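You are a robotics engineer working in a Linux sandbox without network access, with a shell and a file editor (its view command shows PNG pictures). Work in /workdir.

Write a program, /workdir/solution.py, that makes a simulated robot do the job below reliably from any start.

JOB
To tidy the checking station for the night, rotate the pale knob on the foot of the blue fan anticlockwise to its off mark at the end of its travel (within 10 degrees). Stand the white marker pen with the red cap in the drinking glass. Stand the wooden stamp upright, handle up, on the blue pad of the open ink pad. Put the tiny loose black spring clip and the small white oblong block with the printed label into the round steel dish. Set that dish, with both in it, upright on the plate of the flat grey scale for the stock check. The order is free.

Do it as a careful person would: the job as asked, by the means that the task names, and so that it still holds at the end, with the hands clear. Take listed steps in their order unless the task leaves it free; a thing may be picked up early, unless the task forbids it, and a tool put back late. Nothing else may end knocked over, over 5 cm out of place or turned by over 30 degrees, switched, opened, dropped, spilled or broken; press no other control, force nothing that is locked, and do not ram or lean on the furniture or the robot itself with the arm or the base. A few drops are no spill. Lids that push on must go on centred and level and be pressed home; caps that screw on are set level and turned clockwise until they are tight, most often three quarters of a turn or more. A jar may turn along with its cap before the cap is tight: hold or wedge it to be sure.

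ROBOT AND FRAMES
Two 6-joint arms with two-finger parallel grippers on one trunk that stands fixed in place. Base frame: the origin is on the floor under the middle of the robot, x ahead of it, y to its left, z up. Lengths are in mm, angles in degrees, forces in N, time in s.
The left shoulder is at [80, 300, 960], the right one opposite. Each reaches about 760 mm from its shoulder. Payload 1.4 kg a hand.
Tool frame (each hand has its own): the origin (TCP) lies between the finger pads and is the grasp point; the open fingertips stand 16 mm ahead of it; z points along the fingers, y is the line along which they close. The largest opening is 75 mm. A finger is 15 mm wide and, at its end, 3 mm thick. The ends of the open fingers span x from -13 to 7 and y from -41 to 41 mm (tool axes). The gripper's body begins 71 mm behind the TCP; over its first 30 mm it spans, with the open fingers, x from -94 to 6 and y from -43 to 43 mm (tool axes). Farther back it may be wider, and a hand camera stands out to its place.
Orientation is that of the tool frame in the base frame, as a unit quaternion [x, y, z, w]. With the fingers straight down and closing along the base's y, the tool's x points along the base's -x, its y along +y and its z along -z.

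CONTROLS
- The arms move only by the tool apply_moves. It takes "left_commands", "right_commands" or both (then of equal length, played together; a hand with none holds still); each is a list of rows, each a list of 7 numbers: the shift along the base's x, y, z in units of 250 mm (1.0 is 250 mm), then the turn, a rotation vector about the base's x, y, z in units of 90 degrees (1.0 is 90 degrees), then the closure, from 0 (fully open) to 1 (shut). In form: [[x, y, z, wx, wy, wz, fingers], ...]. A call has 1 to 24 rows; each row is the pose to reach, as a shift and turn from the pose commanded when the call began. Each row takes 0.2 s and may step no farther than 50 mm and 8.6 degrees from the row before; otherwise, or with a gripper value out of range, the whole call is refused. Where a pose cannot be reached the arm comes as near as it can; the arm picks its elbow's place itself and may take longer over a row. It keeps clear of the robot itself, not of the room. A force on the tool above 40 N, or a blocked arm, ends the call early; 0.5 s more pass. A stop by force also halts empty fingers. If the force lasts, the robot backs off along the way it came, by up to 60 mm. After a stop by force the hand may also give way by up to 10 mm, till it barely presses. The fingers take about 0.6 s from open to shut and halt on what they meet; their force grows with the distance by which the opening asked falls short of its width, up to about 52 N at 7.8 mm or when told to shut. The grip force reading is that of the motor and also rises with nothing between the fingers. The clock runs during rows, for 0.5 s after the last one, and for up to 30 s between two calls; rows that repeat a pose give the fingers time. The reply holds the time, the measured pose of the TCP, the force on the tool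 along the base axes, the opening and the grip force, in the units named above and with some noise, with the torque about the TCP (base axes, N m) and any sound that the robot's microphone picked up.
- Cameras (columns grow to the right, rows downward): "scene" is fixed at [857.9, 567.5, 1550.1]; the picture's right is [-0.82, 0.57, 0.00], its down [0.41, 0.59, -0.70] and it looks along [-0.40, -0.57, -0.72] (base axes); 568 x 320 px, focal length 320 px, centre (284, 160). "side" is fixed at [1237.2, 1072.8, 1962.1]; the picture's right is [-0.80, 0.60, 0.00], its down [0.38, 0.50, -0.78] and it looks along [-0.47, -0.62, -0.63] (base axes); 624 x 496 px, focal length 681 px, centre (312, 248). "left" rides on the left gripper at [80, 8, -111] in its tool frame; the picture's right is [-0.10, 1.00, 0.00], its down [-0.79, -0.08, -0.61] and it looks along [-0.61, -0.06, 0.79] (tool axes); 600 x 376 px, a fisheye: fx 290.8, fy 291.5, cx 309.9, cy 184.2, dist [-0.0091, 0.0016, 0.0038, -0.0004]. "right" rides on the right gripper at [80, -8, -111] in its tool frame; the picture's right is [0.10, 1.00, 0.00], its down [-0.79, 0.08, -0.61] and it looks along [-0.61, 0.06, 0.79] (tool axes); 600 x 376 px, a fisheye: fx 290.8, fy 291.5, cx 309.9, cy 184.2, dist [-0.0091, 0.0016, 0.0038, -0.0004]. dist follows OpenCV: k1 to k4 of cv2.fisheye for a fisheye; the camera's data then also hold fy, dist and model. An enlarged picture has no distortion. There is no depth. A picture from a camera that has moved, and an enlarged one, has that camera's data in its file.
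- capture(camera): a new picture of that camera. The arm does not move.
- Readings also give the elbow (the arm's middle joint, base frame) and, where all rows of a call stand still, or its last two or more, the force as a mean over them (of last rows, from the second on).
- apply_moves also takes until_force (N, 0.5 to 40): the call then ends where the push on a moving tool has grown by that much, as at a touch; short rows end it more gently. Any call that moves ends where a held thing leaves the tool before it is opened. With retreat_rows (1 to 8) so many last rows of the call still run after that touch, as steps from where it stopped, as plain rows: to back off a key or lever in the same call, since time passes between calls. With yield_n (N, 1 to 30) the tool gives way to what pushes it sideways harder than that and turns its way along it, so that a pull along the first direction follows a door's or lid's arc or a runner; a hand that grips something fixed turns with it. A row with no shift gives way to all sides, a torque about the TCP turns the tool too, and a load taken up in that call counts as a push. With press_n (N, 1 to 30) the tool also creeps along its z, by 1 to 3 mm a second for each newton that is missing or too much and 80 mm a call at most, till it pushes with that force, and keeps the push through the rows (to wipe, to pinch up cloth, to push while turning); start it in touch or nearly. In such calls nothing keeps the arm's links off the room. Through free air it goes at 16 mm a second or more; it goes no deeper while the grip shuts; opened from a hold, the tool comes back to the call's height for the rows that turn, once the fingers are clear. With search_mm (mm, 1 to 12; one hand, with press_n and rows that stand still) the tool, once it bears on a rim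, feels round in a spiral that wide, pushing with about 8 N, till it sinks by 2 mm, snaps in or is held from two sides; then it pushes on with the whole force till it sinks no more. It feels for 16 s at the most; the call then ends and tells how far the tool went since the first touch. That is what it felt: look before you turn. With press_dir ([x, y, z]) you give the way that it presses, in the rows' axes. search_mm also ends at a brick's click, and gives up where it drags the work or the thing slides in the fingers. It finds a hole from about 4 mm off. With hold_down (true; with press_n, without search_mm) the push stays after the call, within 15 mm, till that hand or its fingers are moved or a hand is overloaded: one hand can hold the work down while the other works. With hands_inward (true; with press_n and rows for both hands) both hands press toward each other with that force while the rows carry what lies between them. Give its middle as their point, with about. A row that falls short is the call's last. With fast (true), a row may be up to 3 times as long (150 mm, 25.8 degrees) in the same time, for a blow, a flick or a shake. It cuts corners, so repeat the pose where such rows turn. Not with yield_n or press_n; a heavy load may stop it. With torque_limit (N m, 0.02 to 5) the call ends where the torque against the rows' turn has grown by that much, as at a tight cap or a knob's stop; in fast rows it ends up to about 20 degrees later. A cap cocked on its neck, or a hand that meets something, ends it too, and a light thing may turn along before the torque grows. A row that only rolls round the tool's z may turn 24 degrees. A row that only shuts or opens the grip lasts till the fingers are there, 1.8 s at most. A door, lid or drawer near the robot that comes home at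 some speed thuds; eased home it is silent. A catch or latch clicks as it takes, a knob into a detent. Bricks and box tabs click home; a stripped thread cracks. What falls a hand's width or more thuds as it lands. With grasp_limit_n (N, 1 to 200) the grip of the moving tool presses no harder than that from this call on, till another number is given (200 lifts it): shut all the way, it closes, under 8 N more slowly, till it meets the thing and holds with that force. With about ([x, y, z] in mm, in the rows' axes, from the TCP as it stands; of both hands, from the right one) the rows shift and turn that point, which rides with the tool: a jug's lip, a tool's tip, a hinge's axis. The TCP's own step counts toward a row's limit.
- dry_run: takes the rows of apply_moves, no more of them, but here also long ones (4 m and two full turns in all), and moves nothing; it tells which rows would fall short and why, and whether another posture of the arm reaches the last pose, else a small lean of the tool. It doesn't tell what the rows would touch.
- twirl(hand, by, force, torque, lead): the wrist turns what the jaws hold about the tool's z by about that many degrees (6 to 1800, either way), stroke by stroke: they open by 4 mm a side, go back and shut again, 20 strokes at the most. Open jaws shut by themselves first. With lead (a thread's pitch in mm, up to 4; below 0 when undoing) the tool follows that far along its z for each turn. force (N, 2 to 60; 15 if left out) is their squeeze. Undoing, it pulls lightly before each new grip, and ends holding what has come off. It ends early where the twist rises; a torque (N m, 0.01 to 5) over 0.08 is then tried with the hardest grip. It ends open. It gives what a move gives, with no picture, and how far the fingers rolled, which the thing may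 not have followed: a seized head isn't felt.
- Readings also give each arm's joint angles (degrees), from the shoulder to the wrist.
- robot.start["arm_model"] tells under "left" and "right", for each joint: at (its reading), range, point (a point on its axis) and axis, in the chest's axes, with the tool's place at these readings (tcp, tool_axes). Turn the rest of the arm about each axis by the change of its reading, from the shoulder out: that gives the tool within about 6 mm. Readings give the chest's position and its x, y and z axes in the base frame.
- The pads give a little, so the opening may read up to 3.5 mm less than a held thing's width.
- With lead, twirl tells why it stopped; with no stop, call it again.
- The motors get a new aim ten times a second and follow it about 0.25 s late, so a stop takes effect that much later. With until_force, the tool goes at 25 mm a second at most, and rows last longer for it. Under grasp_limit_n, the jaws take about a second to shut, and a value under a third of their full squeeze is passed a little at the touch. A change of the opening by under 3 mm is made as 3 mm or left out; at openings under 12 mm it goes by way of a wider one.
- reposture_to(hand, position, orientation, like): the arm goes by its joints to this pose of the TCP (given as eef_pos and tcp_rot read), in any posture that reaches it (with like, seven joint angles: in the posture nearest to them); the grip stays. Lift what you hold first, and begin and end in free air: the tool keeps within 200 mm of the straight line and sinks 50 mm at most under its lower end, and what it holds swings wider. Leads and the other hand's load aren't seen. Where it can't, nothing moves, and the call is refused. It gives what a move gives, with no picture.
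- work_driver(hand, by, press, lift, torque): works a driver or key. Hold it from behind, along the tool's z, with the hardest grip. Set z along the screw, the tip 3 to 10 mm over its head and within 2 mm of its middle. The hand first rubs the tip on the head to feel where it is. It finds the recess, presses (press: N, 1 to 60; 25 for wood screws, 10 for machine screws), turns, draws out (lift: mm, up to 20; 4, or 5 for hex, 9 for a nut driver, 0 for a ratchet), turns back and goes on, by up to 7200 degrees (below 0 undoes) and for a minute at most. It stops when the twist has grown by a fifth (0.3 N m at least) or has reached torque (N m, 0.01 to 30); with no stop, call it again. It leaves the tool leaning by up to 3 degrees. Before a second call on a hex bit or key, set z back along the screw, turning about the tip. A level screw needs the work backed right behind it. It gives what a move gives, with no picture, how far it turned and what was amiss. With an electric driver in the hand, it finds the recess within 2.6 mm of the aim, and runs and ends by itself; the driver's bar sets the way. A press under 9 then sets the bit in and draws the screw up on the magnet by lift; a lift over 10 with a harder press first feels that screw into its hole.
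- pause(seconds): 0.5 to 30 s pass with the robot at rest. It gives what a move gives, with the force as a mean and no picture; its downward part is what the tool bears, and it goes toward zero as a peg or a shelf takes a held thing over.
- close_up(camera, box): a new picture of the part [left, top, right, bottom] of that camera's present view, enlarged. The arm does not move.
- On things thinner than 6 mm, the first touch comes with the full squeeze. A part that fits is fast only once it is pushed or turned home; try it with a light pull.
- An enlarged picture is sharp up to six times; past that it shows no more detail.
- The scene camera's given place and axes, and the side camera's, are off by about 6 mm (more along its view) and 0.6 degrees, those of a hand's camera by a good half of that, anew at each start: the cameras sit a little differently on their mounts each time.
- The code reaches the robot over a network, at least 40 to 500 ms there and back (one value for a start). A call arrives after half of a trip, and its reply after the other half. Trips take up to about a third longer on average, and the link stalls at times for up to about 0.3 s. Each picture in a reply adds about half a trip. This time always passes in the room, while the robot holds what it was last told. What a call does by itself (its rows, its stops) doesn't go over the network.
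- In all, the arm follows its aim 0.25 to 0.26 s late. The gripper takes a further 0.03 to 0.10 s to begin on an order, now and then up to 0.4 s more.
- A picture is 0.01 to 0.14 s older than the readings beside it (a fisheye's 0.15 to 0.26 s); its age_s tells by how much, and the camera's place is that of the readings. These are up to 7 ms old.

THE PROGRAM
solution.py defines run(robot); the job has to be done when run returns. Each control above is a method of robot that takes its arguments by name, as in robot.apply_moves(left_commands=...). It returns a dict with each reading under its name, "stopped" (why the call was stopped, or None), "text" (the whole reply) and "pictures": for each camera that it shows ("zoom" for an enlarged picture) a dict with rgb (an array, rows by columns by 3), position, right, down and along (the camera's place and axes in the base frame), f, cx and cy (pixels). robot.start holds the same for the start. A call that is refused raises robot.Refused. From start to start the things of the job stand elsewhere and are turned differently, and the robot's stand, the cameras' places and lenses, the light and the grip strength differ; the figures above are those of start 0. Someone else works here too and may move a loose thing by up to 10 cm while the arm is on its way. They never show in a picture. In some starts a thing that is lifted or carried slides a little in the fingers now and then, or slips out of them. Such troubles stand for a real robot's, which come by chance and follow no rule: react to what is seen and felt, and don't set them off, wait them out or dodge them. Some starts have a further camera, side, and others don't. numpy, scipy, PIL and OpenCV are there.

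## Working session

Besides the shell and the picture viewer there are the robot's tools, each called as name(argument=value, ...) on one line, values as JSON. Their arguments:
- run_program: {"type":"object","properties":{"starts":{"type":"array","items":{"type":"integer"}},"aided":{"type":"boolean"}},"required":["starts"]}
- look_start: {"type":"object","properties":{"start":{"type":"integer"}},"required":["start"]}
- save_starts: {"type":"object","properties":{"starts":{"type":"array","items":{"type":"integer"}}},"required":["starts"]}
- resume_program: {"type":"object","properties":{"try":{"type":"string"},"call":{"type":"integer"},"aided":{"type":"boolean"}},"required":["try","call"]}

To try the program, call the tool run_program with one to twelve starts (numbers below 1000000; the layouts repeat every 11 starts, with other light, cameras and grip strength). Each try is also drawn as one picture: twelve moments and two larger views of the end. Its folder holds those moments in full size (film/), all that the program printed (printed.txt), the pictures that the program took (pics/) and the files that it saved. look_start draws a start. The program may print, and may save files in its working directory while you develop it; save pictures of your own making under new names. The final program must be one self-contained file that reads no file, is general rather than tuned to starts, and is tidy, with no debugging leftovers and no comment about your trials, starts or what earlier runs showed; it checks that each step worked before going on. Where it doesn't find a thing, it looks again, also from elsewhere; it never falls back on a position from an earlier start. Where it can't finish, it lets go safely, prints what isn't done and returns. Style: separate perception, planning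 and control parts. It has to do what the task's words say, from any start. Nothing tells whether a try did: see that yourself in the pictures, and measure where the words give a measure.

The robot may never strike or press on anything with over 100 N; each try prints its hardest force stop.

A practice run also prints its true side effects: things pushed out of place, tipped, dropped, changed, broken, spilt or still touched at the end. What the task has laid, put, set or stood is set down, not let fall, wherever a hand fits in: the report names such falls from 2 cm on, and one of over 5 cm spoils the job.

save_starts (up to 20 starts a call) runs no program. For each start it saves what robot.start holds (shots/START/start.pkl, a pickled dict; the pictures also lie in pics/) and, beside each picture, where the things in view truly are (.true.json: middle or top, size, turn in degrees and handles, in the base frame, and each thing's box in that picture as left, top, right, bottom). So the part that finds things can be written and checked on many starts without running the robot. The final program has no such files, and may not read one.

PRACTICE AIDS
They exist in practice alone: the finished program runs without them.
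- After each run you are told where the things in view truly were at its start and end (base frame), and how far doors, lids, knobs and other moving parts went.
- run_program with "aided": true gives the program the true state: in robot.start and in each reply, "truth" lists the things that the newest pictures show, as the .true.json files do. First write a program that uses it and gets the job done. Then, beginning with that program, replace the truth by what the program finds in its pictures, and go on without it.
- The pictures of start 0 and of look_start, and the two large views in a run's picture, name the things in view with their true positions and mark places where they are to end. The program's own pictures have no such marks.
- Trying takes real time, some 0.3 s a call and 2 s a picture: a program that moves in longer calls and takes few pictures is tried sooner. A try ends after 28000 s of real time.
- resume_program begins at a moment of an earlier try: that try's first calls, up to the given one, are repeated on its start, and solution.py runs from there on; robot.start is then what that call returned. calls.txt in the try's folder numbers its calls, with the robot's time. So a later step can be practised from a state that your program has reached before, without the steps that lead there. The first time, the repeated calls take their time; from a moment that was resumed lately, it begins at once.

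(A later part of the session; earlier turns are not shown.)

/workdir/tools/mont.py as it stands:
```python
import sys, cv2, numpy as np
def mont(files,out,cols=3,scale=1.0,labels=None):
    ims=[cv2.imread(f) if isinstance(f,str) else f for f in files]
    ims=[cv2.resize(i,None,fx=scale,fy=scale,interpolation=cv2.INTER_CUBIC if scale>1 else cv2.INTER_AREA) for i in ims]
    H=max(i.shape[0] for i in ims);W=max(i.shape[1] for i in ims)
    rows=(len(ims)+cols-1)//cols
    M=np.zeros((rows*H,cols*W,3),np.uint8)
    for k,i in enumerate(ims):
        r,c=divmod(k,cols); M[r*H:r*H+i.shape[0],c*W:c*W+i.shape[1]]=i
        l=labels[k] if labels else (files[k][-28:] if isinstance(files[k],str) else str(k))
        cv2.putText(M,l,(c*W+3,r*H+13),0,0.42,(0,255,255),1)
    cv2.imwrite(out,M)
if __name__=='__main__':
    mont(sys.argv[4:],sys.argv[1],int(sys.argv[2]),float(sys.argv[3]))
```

View /workdir/v/scene.png

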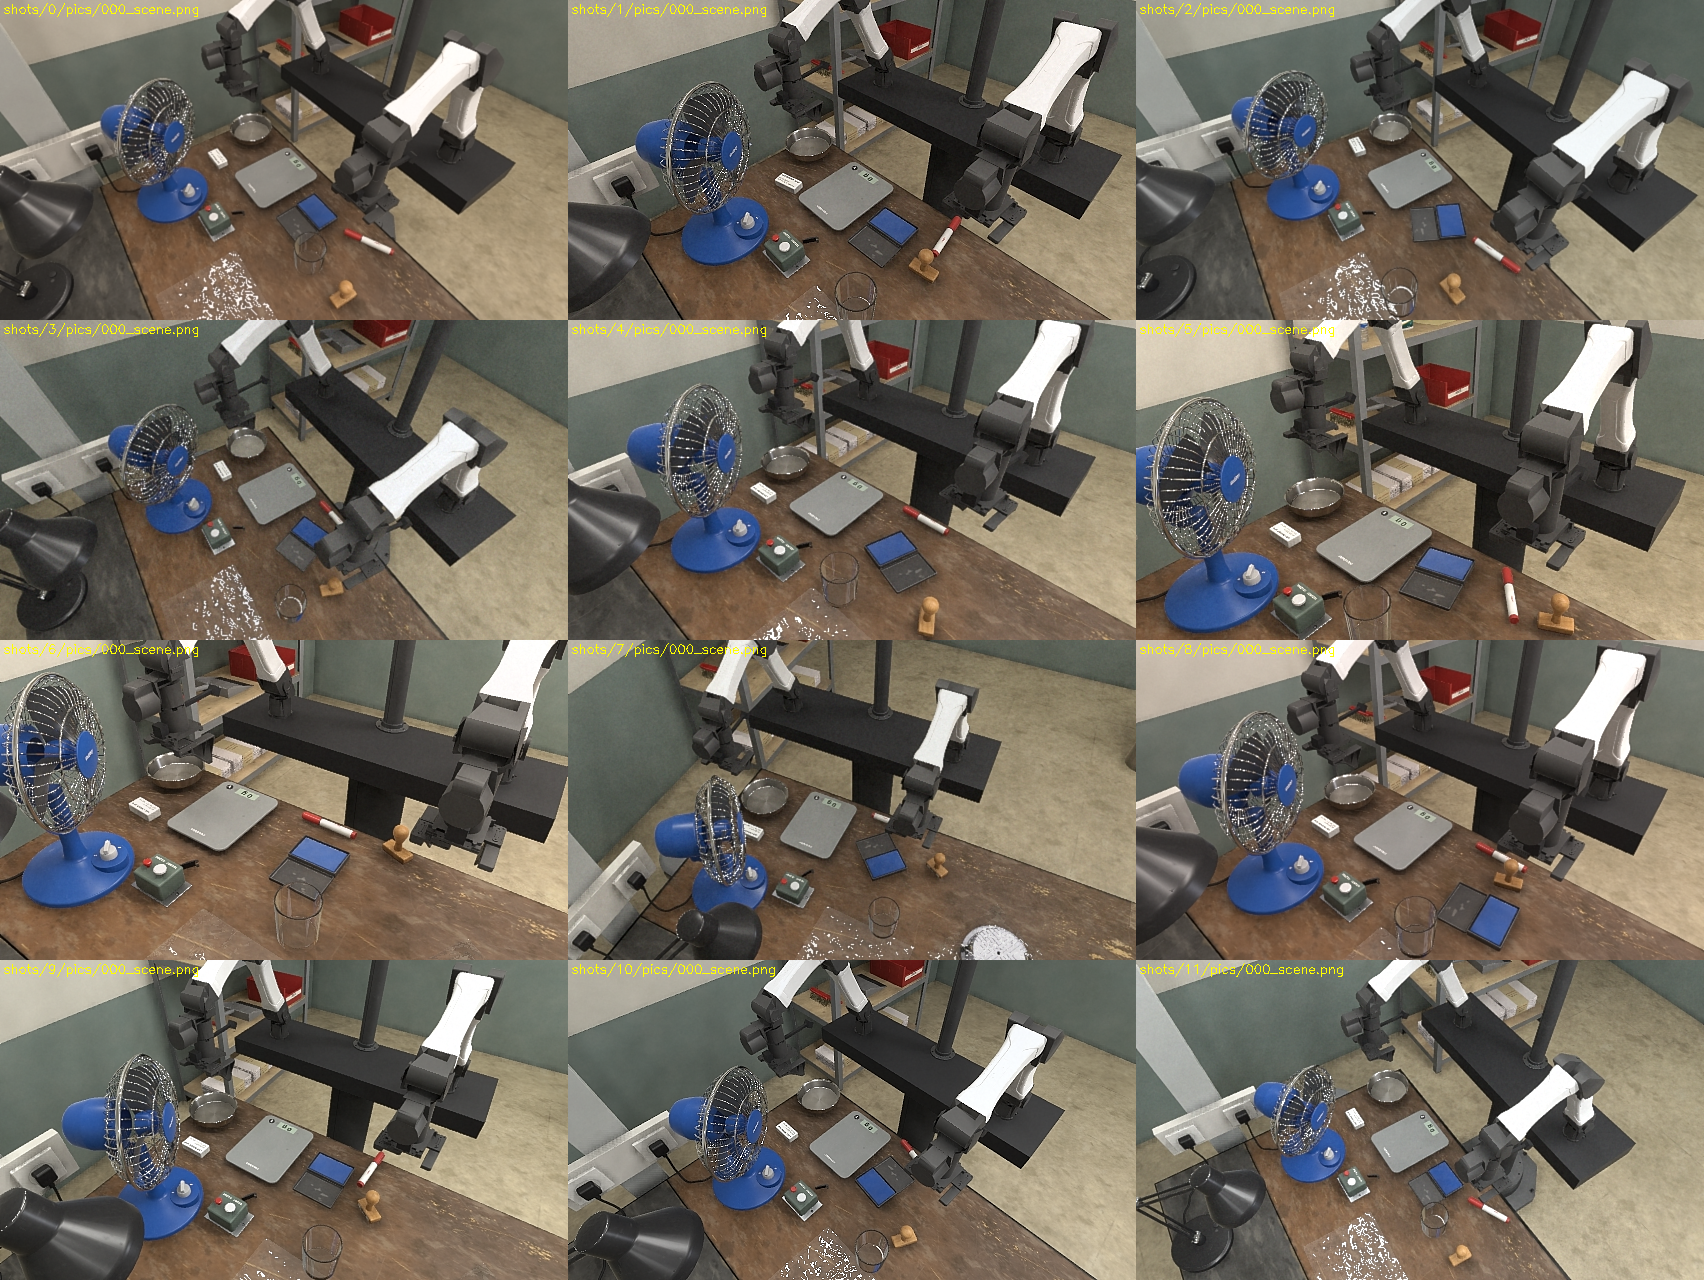

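View /workdir/v/side.png

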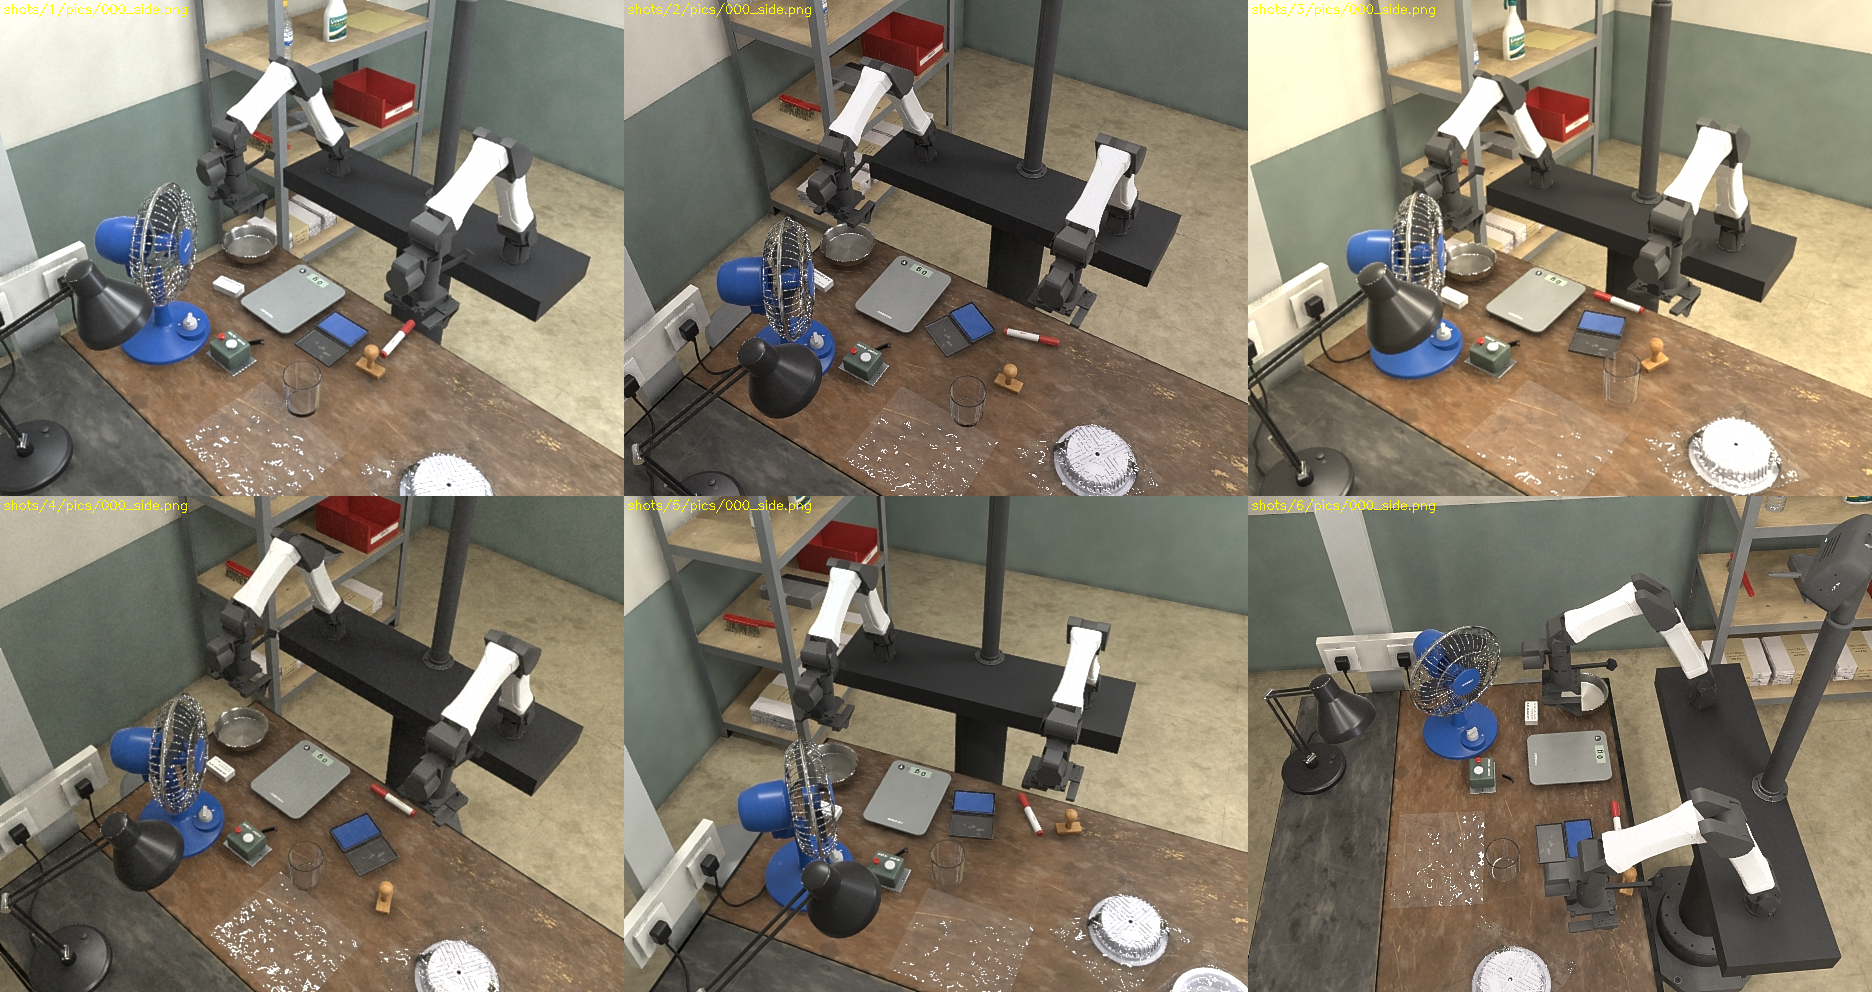

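```bash
cd /workdir; cat > solution.py <<'E'
import numpy as np, time, os, pickle
from PIL import Image
def proj(p, c):
    d=np.array(p)-c['position']
    return c['cx']+c['f']*d@c['right']/(d@c['along']), c['cy']+c['f']*d@c['down']/(d@c['along'])
def run(robot):
    print(os.getcwd(), [a for a in dir(robot) if not a.startswith('_')])
    s=robot.start
    print(list(s.keys()))
    T={t['name']:t for t in s['truth'] if 'centre' in t}
    c=s['pictures']['scene']
    for n,w in (('desk fan speed dial',25),('spare clip',25),('desk fan',110)):
        u,v=proj(T[n]['centre'],c)
        t0=time.time()
        r=robot.close_up(camera='scene',box=[int(u-w),int(v-w),int(u+w),int(v+w)])
        print(n,time.time()-t0,r['text'],list(r.keys()),{k:{a:(b if a!='rgb' else b.shape) for a,b in p.items()} for k,p in r['pictures'].items()})
    t0=time.time()
    r=robot.close_up(camera='scene',box=[0,0,568,320])
    print(time.time()-t0,{k:{a:(b if a!='rgb' else b.shape) for a,b in p.items()} for k,p in r['pictures'].items()})
    t0=time.time()
    r=robot.apply_moves(left_commands=[[0,0,.16*i,0,0,0,0] for i in (1,2,3,4)]+[[0,0,.64,0,0,0,0]]*2)
    print(time.time()-t0,r['text'],list(r['pictures']), list(r.keys()))
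    t0=time.time()
    r=robot.pause(seconds=0.5)
    print(time.time()-t0,r['text'],list(r['pictures']))
    t0=time.time()
    r=robot.capture(camera='left')
    print(time.time()-t0,r['text'],list(r['pictures']), r.get('truth'))
    t0=time.time()
    r=robot.close_up(camera='left',box=[100,40,500,340])
    print(time.time()-t0,r['text'],{k:{a:(b if a!='rgb' else b.shape) for a,b in p.items()} for k,p in r['pictures'].items()})
    t0=time.time()
    r=robot.dry_run(left_commands=[[2,0,0,0,0,0,0]])
    print(time.time()-t0,r)
E
```

```text
(no output)
```

run_program(starts=[0], aided=true)

```text
start 0: the program ran to its end; ended at 4 s after 9 calls; force stops 0; side effects: none; picture: runs/002_start0/film.png
truly, at the start (base frame, mm): desk fan speed dial middle [743.0, -77.0, 807.0], turned to 80.0 degrees (shut 0.0, open 120.0); marker pen middle [411.0, 337.0, 769.0], turned -64.0 degrees; tumbler middle [580.0, 290.0, 806.0], turned -95.0 degrees; rubber stamp middle [568.0, 406.0, 799.0], turned -4.0 degrees; ink pad top [464.0, 180.0, 774.0], turned -90.0 degrees; spare clip middle [652.0, 50.0, 767.0], turned -90.0 degrees; steel parts dish middle [439.0, -225.0, 781.0], turned -134.0 degrees; LED driver middle [600.0, -180.0, 771.0], turned -90.0 degrees; check scale pan top [503.0, 0.0, 778.0], turned -90.0 degrees; ink pad middle [500.0, 180.0, 768.0], turned -90.0 degrees; check scale tare button middle [399.0, -55.0, 779.0], slid to -0.0 (shut 0.0, open 2.0); check scale middle [485.0, 0.0, 769.0], turned -90.0 degrees; spring clip middle [683.0, 523.0, 783.0], turned to -0.0 degrees (shut 0.0, open 145.0); count key middle [726.0, 55.0, 818.0], slid to -0.0 (shut 0.0, open 7.0); downlight housing middle [665.0, 600.0, 780.0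], turned -77.0 degrees; desk fan middle [783.0, -134.0, 959.0], turned -145.0 degrees
truly, at the end (base frame, mm): desk fan speed dial middle [743.0, -77.0, 807.0], turned to 80.0 degrees (shut 0.0, open 120.0); marker pen middle [411.0, 337.0, 769.0], turned -64.0 degrees; tumbler middle [580.0, 290.0, 806.0], turned -95.0 degrees; rubber stamp middle [568.0, 406.0, 799.0], turned -4.0 degrees; ink pad top [464.0, 180.0, 774.0], turned -90.0 degrees; spare clip middle [652.0, 50.0, 767.0], turned -90.0 degrees; steel parts dish middle [439.0, -225.0, 781.0], turned -134.0 degrees; LED driver middle [600.0, -180.0, 771.0], turned -90.0 degrees; check scale pan top [503.0, 0.0, 778.0], turned -90.0 degrees; check scale tare button middle [399.0, -55.0, 779.0], slid to -0.0 (shut 0.0, open 2.0); ink pad middle [500.0, 180.0, 768.0], turned -90.0 degrees; check scale middle [485.0, 0.0, 769.0], turned -90.0 degrees; desk fan middle [783.0, -134.0, 959.0], turned -145.0 degrees; spring clip middle [683.0, 523.0, 783.0], turned to -0.0 degrees (shut 0.0, open 145.0); desk fan vanes middle [759.0, -100.0, 1025.0], turned to 28340.2 degrees (shut 0.0, open 180.0)
truly, parts that move: desk fan speed dial turns from 0 (shut) to 120 (open) degrees: 80 at the start, 80 to 80 on the way, 80 at the end; check scale tare button slides from 0 (shut) to 2 (open) mm: -0 at the start, -0 to -0 on the way, -0 at the end; spring clip turns from 0 (shut) to 145 (open) degrees: -0 at the start, -0 to -0 on the way, -0 at the end; count key slides from 0 (shut) to 7 (open) mm: -0 at the start, -0 to -0 on the way, -0 at the end; desk fan vanes turns from 0 (shut) to 180 (open) degrees: 23840.8 at the start, 23840.8 to 28340.2 on the way, 28340.2 at the end
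(row 1: joint 4 at its end (1 is at the shoulder); short by 491.0 mm and 0.0 degrees; no clear posture reaches the last pose from here)', 'truth': [{'name': 'desk fan speed dial', 'centre': [743.0, -77.0, 807.0], 'handles': [[743.0, -77.0, 806.0]], 'moves': 'turns', 'axis': [0.0, 0.0, -1.0], 'pivot': [743.0, -77.0, 796.0], 'now': 80.0, 'shut_open': [0.0, 120.0]}, {'name': 'marker pen', 'centre': [411.0, 337.0, 769.0], 'size': [135.0, 20.0, 18.0], 'yaw': -64.0, 'tilt': 0, 'foot_top_z': [760.0, 778.0]}, {'name': 'tumbler', 'centre': [580.0, 290.0, 806.0], 'size': [80.0, 78.0, 92.0], 'yaw': -95.0, 'tilt': 0, 'foot_top_z': [760.0, 852.0]}, {'name': 'rubber stamp', 'centre': [568.0, 406.0, 799.0], 'size': [62.0, 32.0, 78.0], 'yaw': -4.0, 'tilt': 0, 'foot_top_z': [760.0, 838.0], 'handles': [[568.0, 406.0, 821.0]]}, {'name': 'ink pad', 'top': [464.0, 180.0, 774.0], 'size': [96.0, 58.0], 'yaw': -90.0}, {'name': 'spare clip', 'centre': [652.0, 50.0, 767.0], 'size': [26.0, 14.0, 31.0], 'yaw': -90.0, 'tilt': 90, 'foot_top_z': [760.0, 774.0]}, {'name': 'steel parts dish', 'centre': [439.0, -225.0, 781.0], 'size': [150.0, 146.0, 42.0], 'yaw': -134.0, 'tilt': 0, 'foot_top_z': [760.0, 802.0]}, {'name': 'LED driver', 'centre': [600.0, -180.0, 771.0], 'size': [74.0, 36.0, 22.0], 'yaw': -90.0, 'tilt': 0, 'foot_top_z': [760.0, 782.0]}, {'name': 'check scale pan', 'top': [503.0, 0.0, 778.0], 'size': [146.0, 140.0], 'yaw': -90.0}, {'name': 'check scale tare button', 'centre': [399.0, -55.0, 779.0], 'handles': [[399.0, -55.0, 781.0]], 'moves': 'slides', 'axis': [0.0, 0.0, -1.0], 'now': -0.0, 'shut_open': [0.0, 2.0]}, {'name': 'ink pad', 'centre': [500.0, 180.0, 768.0], 'size': [110.0, 144.0, 16.0], 'yaw': -90.0, 'tilt': 0, 'foot_top_z': [760.0, 776.0]}, {'name': 'check scale', 'centre': [485.0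, 0.0, 769.0], 'size': [170.0, 220.0, 18.0], 'yaw': -90.0, 'tilt': 0, 'foot_top_z': [760.0, 778.0]}, {'name': 'desk fan', 'centre': [783.0, -134.0, 959.0], 'size': [268.0, 220.0, 399.0], 'yaw': -145.0, 'tilt': 0, 'foot_top_z': [760.0, 1159.0], 'handles': [[780.0, -130.0, 897.0]]}, {'name': 'spring clip', 'centre': [683.0, 523.0, 783.0], 'handles': [[684.0, 519.0, 777.0]], 'moves': 'turns', 'axis': [-0.97, -0.22, 0.0], 'pivot': [680.0, 534.0, 797.0], 'now': -0.0, 'shut_open': [0.0, 145.0]}, {'name': 'desk fan vanes', 'centre': [759.0, -100.0, 1025.0], 'moves': 'turns', 'axis': [0.57, -0.82, 0.0], 'pivot': [774.0, -122.0, 1025.0], 'now': 28163.2, 'shut_open': [0.0, 180.0]}], 'pictures': {}}
```

```bash
cd /workdir; ls runs/002_start0 runs/002_start0/*/; cut -c1-700 runs/002_start0/printed.txt | head -120; cat runs/002_start0/calls.txt
```

```text
runs/002_start0:
calls.txt
film
film.png
pics
printed.txt
solution.py

runs/002_start0/film/:
00_0s.png
01_0s.png
02_0s.png
03_0s.png
04_0s.png
05_0s.png
06_4s.png
07_4s.png
08_4s.png
09_4s.png
10_4s.png
11_4s.png

runs/002_start0/pics/:
000_left.json
000_left.png
000_right.json
000_right.png
000_scene.json
000_scene.png
000_side.json
000_side.png
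001_zoom.json
001_zoom.png
002_zoom.json
002_zoom.png
003_zoom.json
003_zoom.png
004_zoom.json
004_zoom.png
007_left.json
007_left.png
008_zoom.json
008_zoom.png
/workdir/runs/002_start0 ['Refused', 'start']
['stopped', 'text', 'time_s', 'left_eef_pos', 'left_tcp_rot', 'left_contact_force', 'left_ft_torque', 'left_width', 'left_grasp_force', 'left_joint angles', 'left_elbow', 'right_eef_pos', 'right_tcp_rot', 'right_contact_force', 'right_ft_torque', 'right_width', 'right_grasp_force', 'right_joint angles', 'right_elbow', 'chest position', 'chest axes', 'truth', 'pictures', 'arm_model']
desk fan speed dial 0.7037031650543213 6.40 times; it has an f, cx and cy of its own ['stopped', 'text', '6.40 times; it has an f, cx and cy of its own', 'truth', 'pictures'] {'zoom': {'position': array([ 857.9,  567.5, 1550.1]), 'right': array([-0.8186,  0.5744,  0.    ]), 'down': array([ 0.4113,  0.5862, -0.698 ]), 'along': array([-0.4009, -0.5714, -0.7161]), 'f': 2048.1, 'cx': 885.6, 'cy': -38.4, 'age_s': 0.102, 'rgb': (320, 568, 3)}}
spare clip 0.6361808776855469 6.40 times; it has an f, cx and cy of its own ['stopped', 'text', '6.40 times; it has an f, cx and cy of its own', 'truth', 'pictures'] {'zoom': {'position': array([ 857.9,  567.5, 1550.1]), 'right': array([-0.8186,  0.5744,  0.    ]), 'down': array([ 0.4113,  0.5862, -0.698 ]), 'along': array([-0.4009, -0.5714, -0.7161]), 'f': 2048.1, 'cx': 565.6, 'cy': -185.6, 'age_s': 0.078, 'rgb': (320, 568, 3)}}
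desk fan 0.778235912322998 1.45 times; it has an f, cx and cy of its own ['stopped', 'text', '1.45 times; it has an f, cx and cy of its own', 'truth', 'pictures'] {'zoom': {'position': array([ 857.9,  567.5, 1550.1]), 'right': array([-0.8186,  0.5744,  0.    ]), 'down': array([ 0.4113,  0.5862, -0.698 ]), 'along': array([-0.4009, -0.5714, -0.7161]), 'f': 465.5, 'cx': 413.1, 'cy': 177.5, 'age_s': 0.078, 'rgb': (320, 568, 3)}}
0.8043522834777832 {'zoom': {'position': array([ 857.9,  567.5, 1550.1]), 'right': array([-0.8186,  0.5744,  0.    ]), 'down': array([ 0.4113,  0.5862, -0.698 ]), 'along': array([-0.4009, -0.5714, -0.7161]), 'f': 320.0, 'cx': 284.0, 'cy': 160.0, 'age_s': 0.074, 'rgb': (320, 568, 3)}}
2.465639114379883 time_s: 2.3
left_eef_pos: [390.6, 298.8, 1002.9]
left_tcp_rot: [0.007, 1.0, 0.003, -0.012]
left_contact_force: [-1.4, -1.5, -2.4]
left_ft_torque: [0.0, -0.07, 0.01]
left_width: 74.9
left_grasp_force: 0.0
left_joint angles: [0.4, 25.1, 0.0, 68.9, 87.4, 90.3, -0.3]
left_elbow: [192.1, 299.1, 1199.0]
left hand out of reach, approached as far as the arm can: row 4 (row 4: joint 4 at its end (1 is at the shoulder); short by 43.0 mm and 0.0 degrees)
right_eef_pos: [396.4, -300.0, 884.3]
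right_tcp_rot: [-0.004, 1.0, -0.003, -0.001]
right_contact_force: [0.1, 0.4, -0.1]
right_ft_torque: [-0.03, 0.01, -0.02]
right_width: 74.9
right_grasp_force: 0.1
right_joint angles: [0.2, 26.8, 0.0, 93.4, 60.0, 90.4, -0.2]
right_elbow: [199.2, -299.0, 1196.1]
left joints allow a turn about the tool's z of: [120.0, -120.0]
chest position: [-0.1, 0.1, 960.0]
chest axes: [[1.0, 0.0, 0.0], [0.0, 1.0, 0.0], [0.0, 0.0, 1.0]] [] ['stopped', 'text', 'time_s', 'left_eef_pos', 'left_tcp_rot', 'left_contact_force', 'left_ft_torque', 'left_width', 'left_grasp_force', 'left_joint angles', 'left_elbow', 'left hand out of reach, approached as far as the arm can', 'right_eef_pos', 'right_tcp_rot', 'right_contact_force', 'right_ft_torque', 'right_width', 'right_grasp_force', 'right_joint angles', 'right_elbow', "left joints allow a turn about the tool's z of", 'chest position', 'chest axes', 'truth', 'pictures']
1.6861217021942139 time_s: 3.4
left_eef_pos: [390.6, 298.8, 1003.0]
left_tcp_rot: [0.006, 1.0, 0.003, -0.012]
left_contact_force: [-1.3, -0.6, -1.6]
left_mean force: [-1.6, -0.04, -2.34]
left_ft_torque: [0.02, -0.03, 0.01]
left_width: 74.9
left_grasp_force: 0.0
left_joint angles: [0.4, 25.1, 0.0, 68.9, 87.4, 90.3, -0.3]
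left_elbow: [192.1, 299.1, 1199.0]
right_eef_pos: [396.4, -300.0, 884.3]
right_tcp_rot: [-0.004, 1.0, -0.003, -0.001]
right_contact_force: [0.2, 0.5, 0.2]
right_mean force: [-0.13, 0.17, -0.19]
right_ft_torque: [-0.01, -0.02, -0.01]
right_width: 74.9
right_grasp_force: 0.2
right_joint angles: [0.2, 26.8, 0.0, 93.4, 60.0, 90.4, -0.2]
right_elbow: [199.2, -299.0, 1196.1]
chest position: [-0.1, 0.1, 960.0]
chest axes: [[1.0, 0.0, 0.0], [0.0, 1.0, 0.0], [0.0, 0.0, 1.0]] []
1.007582187652588 taken ['left'] [{'name': 'desk fan speed dial', 'centre': [743.0, -77.0, 807.0], 'handles': [[743.0, -77.0, 806.0]], 'moves': 'turns', 'axis': [0.0, 0.0, -1.0], 'pivot': [743.0, -77.0, 796.0], 'now': 80.0, 'shut_open': [0.0, 120.0]}, {'name': 'marker pen', 'centre': [411.0, 337.0, 769.0], 'size': [135.0, 20.0, 18.0], 'yaw': -64.0, 'tilt': 0, 'foot_top_z': [760.0, 778.0]}, {'name': 'tumbler', 'centre': [580.0, 290.0, 806.0], 'size': [80.0, 78.0, 92.0], 'yaw': -95.0, 'tilt': 0, 'foot_top_z': [760.0, 852.0]}, {'name': 'rubber stamp', 'centre': [568.0, 406.0, 799.0], 'size': [62.0, 32.0, 78.0], 'yaw': -4.0, 'tilt': 0, 'foot_top_z': [760.0, 838.0], 'handles': [[568.0, 406.0, 821
1.224468469619751 1.09 times; it has an f, cx and cy of its own {'zoom': {'position': array([ 312.5,  307.5, 1115.4]), 'right': array([0.1104, 0.9939, 0.003 ]), 'down': array([ 0.7997, -0.0905,  0.5936]), 'along': array([ 0.5902, -0.0631, -0.8048]), 'f': 316.6, 'cx': 321.9, 'cy': 288.6, 'age_s': 0.231, 'rgb': (600, 600, 3)}}
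0.5830771923065186 {'stopped': None, 'text': 'left hand would fall short: row 1 (row 1: joint 4 at its end (1 is at the shoulder); short by 491.0 mm and 0.0 degrees; no clear posture reaches the last pose from here)', 'left hand would fall short': 'row 1 (row 1: joint 4 at its end (1 is at the shoulder); short by 491.0 mm and 0.0 degrees; no clear posture reaches the last pose from here)', 'truth': [{'name': 'desk fan speed dial', 'centre': [743.0, -77.0, 807.0], 'handles': [[743.0, -77.0, 806.0]], 'moves': 'turns', 'axis': [0.0, 0.0, -1.0], 'pivot': [743.0, -77.0, 796.0], 'now': 80.0, 'shut_open': [0.0, 120.0]}, {'name': 'marker pen', 'centre': [411.0, 337.0, 769.0], 'size': [135.0, 20.0, 1
1 0.1 s close_up
2 0.3 s close_up
3 0.5 s close_up
4 0.8 s close_up
5 2.3 s apply_moves
6 3.4 s pause
7 3.5 s capture
8 3.8 s close_up
9 4.0 s dry_run
```

```bash
cd /workdir; R=runs/002_start0/pics; python3 tools/mont.py v/a.png 3 1 $R/001_zoom.png $R/002_zoom.png $R/003_zoom.png $R/007_left.png $R/008_zoom.png $R/000_right.png; cat $R/007_left.json; echo; cat $R/008_zoom.json
```

```text
{"position": [312.5, 307.5, 1115.4], "right": [0.1104, 0.9939, 0.003], "down": [0.7998, -0.0905, 0.5935], "along": [0.5901, -0.0631, -0.8048], "f": 290.8, "cx": 309.9, "cy": 184.2, "fy": 291.5, "dist": [-0.0091, 0.0016, 0.0038, -0.0004], "model": "fisheye", "age_s": 0.245}
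{"position": [312.5, 307.5, 1115.4], "right": [0.1104, 0.9939, 0.003], "down": [0.7997, -0.0905, 0.5936], "along": [0.5902, -0.0631, -0.8048], "f": 316.6, "cx": 321.9, "cy": 288.6, "age_s": 0.231}
```

View /workdir/v/a.png

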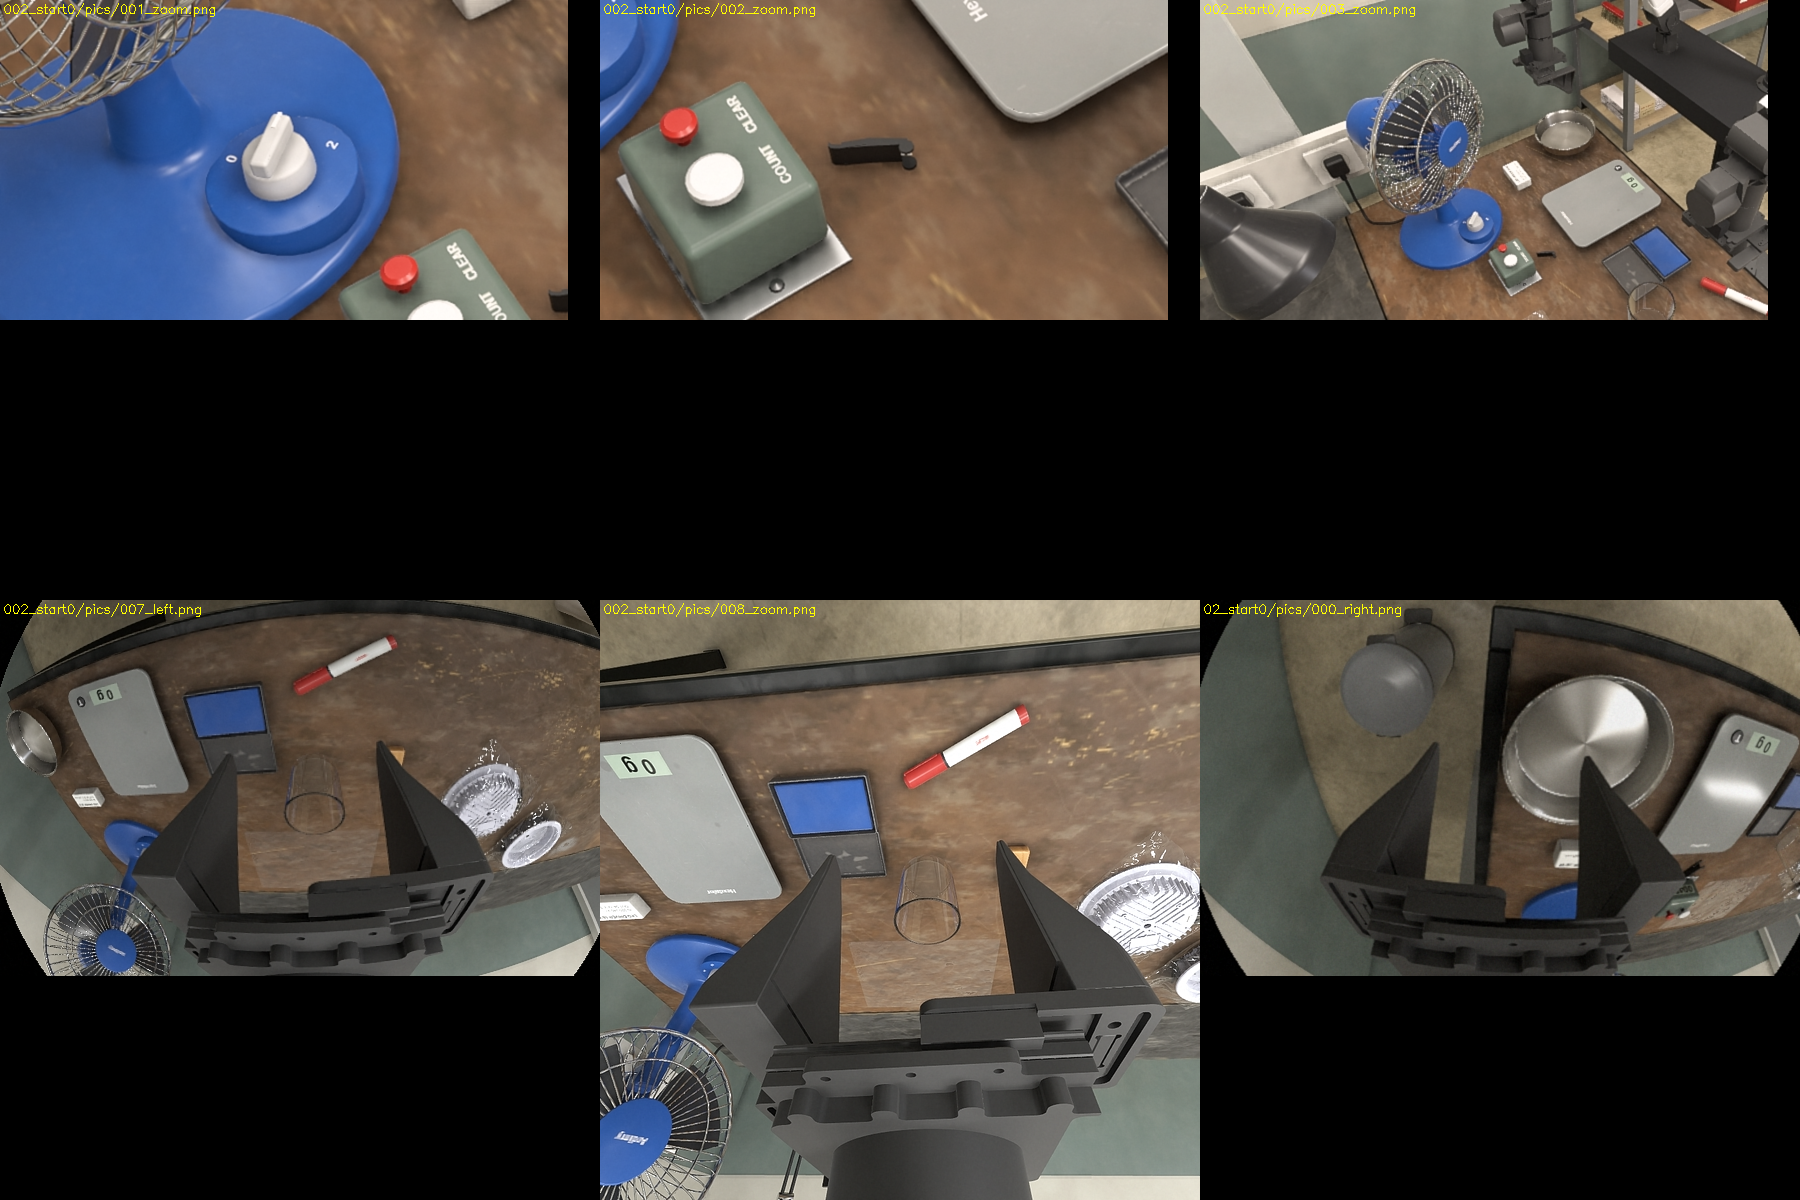

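```bash
cd /workdir; cat > tools/kin.py <<'E'
import numpy as np
from scipy.spatial.transform import Rotation as Rot
def rodr(a,t):
    K=np.array([[0,-a[2],a[1]],[a[2],0,-a[0]],[-a[1],a[0],0]])
    return np.eye(3)+np.sin(t)*K+(1-np.cos(t))*K@K
class Kin:
    def __init__(s,m,chest=(0,0,960)):
        idx=[i for i,a in enumerate(m['axis']) if np.linalg.norm(a)>.5]
        s.idx=idx
        s.q0=np.radians(np.array(m['at'])[idx]); s.lim=np.radians(np.array(m['range'])[idx])
        s.p=np.array(m['point'])[idx]+chest; s.a=np.array(m['axis'],float)[idx]; s.a/=np.linalg.norm(s.a,axis=1)[:,None]
        s.tcp=np.array(m['tcp'])+chest; s.R=Rot.from_matrix(np.array(m['tool_axes']).T).as_matrix()
    def fk(s,q,full=False):
        R=np.eye(3);t=np.zeros(3);P=[];A=[];F=[]
        for i in range(6):
            P.append(R@s.p[i]+t);A.append(R@s.a[i])
            Ri=rodr(s.a[i],q[i]-s.q0[i]); t=R@(s.p[i]-Ri@s.p[i])+t; R=R@Ri; F.append((R,t))
        if full: return R@s.tcp+t,R@s.R,np.array(P),np.array(A),F
        return R@s.tcp+t,R@s.R
    def ik(s,p,R,q,it=60):
        q=q.copy()
        for _ in range(it):
            x,Rx,P,A,_f=s.fk(q,True)
            e=np.r_[p-x,200*Rot.from_matrix(R@Rx.T).as_rotvec()]
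            if np.linalg.norm(e)<.1: break
            J=np.vstack([np.cross(A,x-P).T,200*A.T])
            d=np.linalg.solve(J.T@J+50*np.eye(6),J.T@e); d*=min(1,.4/np.abs(d).max())
            q=np.clip(q+d,s.lim[:,0],s.lim[:,1])
        return q,np.linalg.norm(e)
def tool(yaw=0,pitch=0,lean=0):
    D=np.array([[-1,0,0],[0,1,0],[0,0,-1.]])
    return (Rot.from_euler('z',yaw,degrees=True)*Rot.from_euler('y',-pitch,degrees=True)*Rot.from_euler('x',lean,degrees=True)).as_matrix()@D
E
cat > /tmp/t.py <<'E'
import sys; sys.path.insert(0,'tools')
from kin import *
import pickle
np.set_printoptions(precision=1,suppress=True,linewidth=200)
d=pickle.load(open('shots/0/start.pkl','rb'))
for h in ('left','right'):
    k=Kin(d['arm_model'][h])
    x,R,P,A,F=k.fk(np.radians([0,0,90,0,90,0]),True); print(h,x,R,P,A,sep='\n')
k=Kin(d['arm_model']['left'])
print(k.fk(np.radians([0.4, 25.1, 68.9, 87.4, 90.3, -0.3]))[0])
for pitch in (-30,0,20,45,70,90):
    print('pitch',pitch)
    for z in (1150,1100,1050,1000,950,900,850,800,770):
        print(z,''.join('#' if k.ik(np.array([x,300,z]),tool(0,pitch),k.q0)[1]<1 else '.' for x in range(200,900,25)))
E
python3 /tmp/t.py
```

```text
left
[ 565.4  300.  1239.9]
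[[-0.  0.  1.]
 [ 0.  1. -0.]
 [-1.  0. -0.]]
[[  60.   300.   919.1]
 [  80.   299.9  960. ]
 [  80.   300.  1224. ]
 [ 325.   300.  1284. ]
 [ 399.   300.  1323.4]
 [ 434.4  300.  1284. ]]
[[ 0.  0. -1.]
 [ 0.  1.  0.]
 [ 0.  1. -0.]
 [ 0.  1. -0.]
 [ 0. -0.  1.]
 [-1.  0.  0.]]
right
[ 565.3 -300.  1239.9]
[[-0. -0.  1.]
 [ 0.  1.  0.]
 [-1.  0. -0.]]
[[  60.  -300.   919.1]
 [  80.  -300.   960. ]
 [  80.  -300.  1223.9]
 [ 325.  -300.  1283.9]
 [ 399.  -300.  1323.5]
 [ 434.3 -300.  1283.9]]
[[ 0.  0.  1.]
 [-0.  1.  0.]
 [-0.  1. -0.]
 [-0.  1.  0.]
 [-0. -0. -1.]
 [ 1.  0. -0.]]
[ 390.7  298.8 1002.7]
pitch -30
1150 ............................
1100 ............................
1050 ............................
1000 ............................
950 ##..........................
900 ######......................
850 ########....................
800 #########...................
770 #########...................
pitch 0
1150 ............................
1100 ............................
1050 ............................
1000 #########...................
950 ############................
900 #############...............
850 ##############..............
800 ##############..............
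770 ###############.............
pitch 20
1150 ............................
1100 ..########..................
1050 #############...............
1000 ###############.............
950 ################............
900 #################...........
850 #################...........
800 ##################..........
770 ##################..........
pitch 45
1150 ###############.............
1100 #################...........
1050 ##################..........
1000 ####################........
950 #####################.......
900 #####################.......
850 ######################......
800 ....##################......
770 .....#################......
pitch 70
1150 #####################.......
1100 ######################......
1050 #######################.....
1000 ..######################....
950 ...#####################....
900 ......###################...
850 .......##################...
800 .........################...
770 ...........##############...
pitch 90
1150 ########################....
1100 ..#######################...
1050 ....#####################...
1000 ....#.####################..
950 ........##################..
900 .............#############..
850 ................##########..
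800 .................########...
770 ..................#######...
```

```bash
cd /workdir; cat > tools/dev.py <<'E'
import numpy as np, pickle, time
from scipy.spatial.transform import Rotation as Rot
from kin import *
np.set_printoptions(precision=1,suppress=True,linewidth=200)
def proj(p, c):
    d=np.array(p)-c['position']
    return c['cx']+c['f']*d@c['right']/(d@c['along']), c['cy']+c['f']*d@c['down']/(d@c['along'])
class Arm:
    def __init__(s,robot,h):
        s.robot=robot;s.h=h;s.k=Kin(robot.start['arm_model'][h]); s.take(robot.start); s.pc=s.p.copy(); s.Rc=s.R.copy(); s.g=0; s.qc=s.q.copy()
    def take(s,r):
        s.r=r;s.p=np.array(r[s.h+'_eef_pos']);s.R=Rot.from_quat(r[s.h+'_tcp_rot']).as_matrix();s.q=np.radians(np.array(r[s.h+'_joint angles'])[s.k.idx]); s.f=np.array(r[s.h+'_contact_force']); s.w=r[s.h+'_width']
    def send(s,poses,**kw):
        for i in range(0,len(poses),24):
            ch=poses[i:i+24]
            rows=[list((p-s.pc)/250)+list(Rot.from_matrix(R@s.Rc.T).as_rotvec()/(np.pi/2))+[s.g] for p,R in ch]
            r=s.robot.apply_moves(**{s.h+'_commands':[[float(x) for x in a] for a in rows]},**kw); s.take(r); s.pc,s.Rc=ch[-1]
            for k in r:
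                if 'out of reach' in k: print(k,r[k])
            if r['stopped']: print('STOP',r['stopped']); break
        return r
    def joint(s,p,R,hold=1):
        q1,e=s.k.ik(np.array(p,float),R,s.qc)
        if e>1: print('unreachable',p,e); return None
        q0,_=s.k.ik(s.pc,s.Rc,s.qc)
        n=1
        while True:
            P=[s.k.fk(q0+(q1-q0)*i/n) for i in range(n+1)]
            if all(np.linalg.norm(a[0]-b[0])<40 and Rot.from_matrix(a[1]@b[1].T).magnitude()<.14 for a,b in zip(P,P[1:])): break
            n+=1
        s.qc=q1
        return s.send(P[1:]+[P[-1]]*hold)
    def line(s,p,R=None,step=30,hold=1,**kw):
        p=np.array(p,float); R=s.Rc if R is None else R
        w=Rot.from_matrix(R@s.Rc.T).as_rotvec()
        n=int(max(np.linalg.norm(p-s.pc)/step,np.linalg.norm(w)/.14*30/step if step>30 else np.linalg.norm(w)/.14))+1
        P=[(s.pc+(p-s.pc)*i/n,Rot.from_rotvec(w*i/n).as_matrix()@s.Rc) for i in range(1,n+1)]
        r=s.send(P+[P[-1]]*hold,**kw); s.qc=s.q.copy(); return r
    def err(s):
        return s.p-s.pc, np.degrees(Rot.from_matrix(s.R@s.Rc.T).as_rotvec())
def zoom(robot,cam,c,p,w):
    u,v=proj(p,c); H,W=c['rgb'].shape[:2]
    hw=w*c['f']/((np.array(p)-c['position'])@c['along'])
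    b=[max(0,u-hw),max(0,v-hw*H/W),min(W,u+hw),min(H,v+hw*H/W)]
    return robot.close_up(camera=cam,box=[int(round(x)) for x in b])['pictures']['zoom']
E
cat > solution.py <<'E'
import sys; sys.path.insert(0,'/workdir/tools')
from dev import *
def run(robot):
    s=robot.start; c=s['pictures']['scene']; c2=s['pictures']['side']
    L=Arm(robot,'left'); Rr=Arm(robot,'right')
    log=[]
    for n,g,(p,R) in [(0,0,([400,100,1000],tool(-35,45))),(1,0,([450,100,1000],tool(-35,45)@rodr([0,0,1],1.57))),(2,1,([450,100,1000],tool(-35,45)@rodr([0,0,1],1.57))),(3,1,([450,100,1000],tool(-35,45)@rodr([0,0,1],-1.57))),(4,0,([500,100,1000],tool(-35,90)@rodr([0,0,1],.77))),(5,0,([500,100,1000],tool(-35,90)@rodr([0,0,1],-.8))),(6,1,([500,100,1000],tool(-35,90)@rodr([0,0,1],-.8))),(7,1,([500,100,1000],tool(-35,90)@rodr([0,0,1],.77))),(8,1,([500,100,1000],tool(-35,90)@rodr([0,0,1],2.)))]:
        L.g=g
        L.joint(p,R,hold=4)
        print(n,L.p,*L.err(),np.degrees(L.q),L.k.fk(L.q)[0]-L.p,L.w)
        z=zoom(robot,'scene',c,L.p+L.R@[-10,0,-90],230)
        z2=zoom(robot,'side',c2,L.p+L.R@[-10,0,-90],170)
        h=robot.capture(camera='left')['pictures']['left']
        log.append(dict(p=L.p,R=L.R,q=L.q,w=L.w,scene=z,side=z2,hand=h))
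    pickle.dump(log,open('log.pkl','wb'))
E
```

```text
(no output)
```

run_program(starts=[0])

```text
start 0: the program ran to its end; ended at 40 s after 37 calls; force stops 0; side effects: none; picture: runs/003_start0/film.png
truly, at the start (base frame, mm): desk fan speed dial middle [743.0, -77.0, 807.0], turned to 80.0 degrees (shut 0.0, open 120.0); marker pen middle [411.0, 337.0, 769.0], turned -64.0 degrees; tumbler middle [580.0, 290.0, 806.0], turned -95.0 degrees; rubber stamp middle [568.0, 406.0, 799.0], turned -4.0 degrees; ink pad top [464.0, 180.0, 774.0], turned -90.0 degrees; spare clip middle [652.0, 50.0, 767.0], turned -90.0 degrees; steel parts dish middle [439.0, -225.0, 781.0], turned -134.0 degrees; LED driver middle [600.0, -180.0, 771.0], turned -90.0 degrees; check scale pan top [503.0, 0.0, 778.0], turned -90.0 degrees; ink pad middle [500.0, 180.0, 768.0], turned -90.0 degrees; check scale tare button middle [399.0, -55.0, 779.0], slid to -0.0 (shut 0.0, open 2.0); check scale middle [485.0, 0.0, 769.0], turned -90.0 degrees; spring clip middle [683.0, 523.0, 783.0], turned to -0.0 degrees (shut 0.0, open 145.0); count key middle [726.0, 55.0, 818.0], slid to -0.0 (shut 0.0, open 7.0); downlight housing middle [665.0, 600.0, 780.0], turned -77.0 degrees; desk fan middle [783.0, -134.0, 959.0], turned -145.0 degrees
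truly, at the end (base frame, mm): desk fan speed dial middle [743.0, -77.0, 807.0], turned to 80.0 degrees (shut 0.0, open 120.0); marker pen middle [411.0, 337.0, 769.0], turned -64.0 degrees; tumbler middle [580.0, 290.0, 806.0], turned -95.0 degrees; rubber stamp middle [568.0, 406.0, 799.0], turned -4.0 degrees; ink pad top [464.0, 180.0, 774.0], turned -90.0 degrees; spare clip middle [652.0, 50.0, 767.0], turned -90.0 degrees; steel parts dish middle [439.0, -225.0, 781.0], turned -134.0 degrees; LED driver middle [600.0, -180.0, 771.0], turned -90.0 degrees; check scale pan top [503.0, 0.0, 778.0], turned -90.0 degrees; ink pad middle [500.0, 180.0, 768.0], turned -90.0 degrees; check scale tare button middle [399.0, -55.0, 779.0], slid to -0.0 (shut 0.0, open 2.0); check scale middle [485.0, 0.0, 769.0], turned -90.0 degrees; count key middle [726.0, 55.0, 818.0], slid to -0.0 (shut 0.0, open 7.0); clear key middle [726.0, 21.0, 818.0], slid to -0.0 (shut 0.0, open 7.0); desk fan vanes middle [759.0, -100.0, 1025.0], turned to 118641.7 degrees (shut 0.0, open 180.0); desk fan middle [783.0, -134.0, 959.0], turned -145.0 degrees
truly, parts that move: desk fan speed dial turns from 0 (shut) to 120 (open) degrees: 80 at the start, 80 to 80 on the way, 80 at the end; check scale tare button slides from 0 (shut) to 2 (open) mm: -0 at the start, -0 to -0 on the way, -0 at the end; spring clip turns from 0 (shut) to 145 (open) degrees: -0 at the start, -0 to -0 on the way, -0 at the end; count key slides from 0 (shut) to 7 (open) mm: -0 at the start, -0 to -0 on the way, -0 at the end; clear key slides from 0 (shut) to 7 (open) mm: -0 at the start, -0 to -0 on the way, -0 at the end; desk fan vanes turns from 0 (shut) to 180 (open) degrees: 25711.4 at the start, 25711.4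 to 118642 on the way, 118642 at the end
0 [400.8 101.5 998.1] [ 0.8  1.5 -1.9] [-0.1  0.5  0.4] [ 28.8  -3.  112.2  26.3  85.7  -3.9] [ 0.1  0.3 -0.4] 74.9
1 [ 450.9  101.5 1004.3] [0.9 1.5 4.3] [-0.4 -0.2  0.2] [ 31.8  -0.7 116.1  19.3  87.6 -91.9] [-0.1 -0.3 -0.4] 74.9
2 [ 450.6  100.8 1004. ] [0.6 0.8 4. ] [-0.4 -0.2  0. ] [ 31.9  -0.7 116.1  19.3  87.6 -92. ] [-0.1 -0.3 -0.1] 0.0
3 [448.1  99.8 999.6] [-1.9 -0.2 -0.4] [ 0.4 -0.6 -0.3] [ 17.1   2.8 113.1  20.2  77.6  76.4] [-0.3 -0.2  0.1] 0.0
4 [ 500.6  101.7 1003.7] [0.6 1.7 3.7] [-0.5 -0.1  0. ] [ 24.   10.6 140.4 -61.3  79.1 -43.7] [ 0.1  0.4 -0. ] 74.5
5 [ 497.9  100.1 1000.5] [-2.1  0.1  0.5] [ 0.2 -0.3  0.1] [ 13.9  14.  137.  -61.1  69.1  45.5] [ 0.3  0.2 -0.1] 74.5
6 [498.3  99.9 999.7] [-1.7 -0.1 -0.3] [ 0.1 -0.   0.1] [ 13.9  14.1 137.  -61.1  69.1  45.6] [-0.1  0.3 -0. ] 0.0
7 [502.1  99.  998.4] [ 2.1 -1.  -1.6] [-0.2  0.6 -0.3] [ 24.2  11.6 139.9 -61.1  78.9 -43.7] [-0.1 -0.  -0.1] 0.0
8 [ 501.3  100.3 1002.8] [1.3 0.3 2.8] [-0.3  0.2 -0.1] [  25.8   21.6  143.1  -74.7   80.7 -114.3] [0.3 0.3 0.2] 0.0
```

```bash
cd /workdir; cat > /tmp/t.py <<'E'
import sys; sys.path.insert(0,'tools')
from dev import *; from mont import mont; import cv2
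log=pickle.load(open('runs/003_start0/log.pkl','rb'))
ims=[]
for l in log:
    c=l['side']; im=c['rgb'][...,::-1].copy()
    im=(255*(im/255.)**.6).astype(np.uint8)
    for ax,col in zip(np.eye(3),((0,0,255),(0,255,0),(255,0,0))):
        cv2.line(im,tuple(int(x) for x in proj(l['p'],c)),tuple(int(x) for x in proj(l['p']+l['R']@ax*20,c)),col,1)
    cv2.circle(im,tuple(int(x) for x in proj(l['p']+l['R']@[80,8,-111],c)),3,(0,255,255),1)
    ims.append(im)
mont(ims,'v/a.png',3,1)
E
python3 /tmp/t.py
```

```text
(no output)
```

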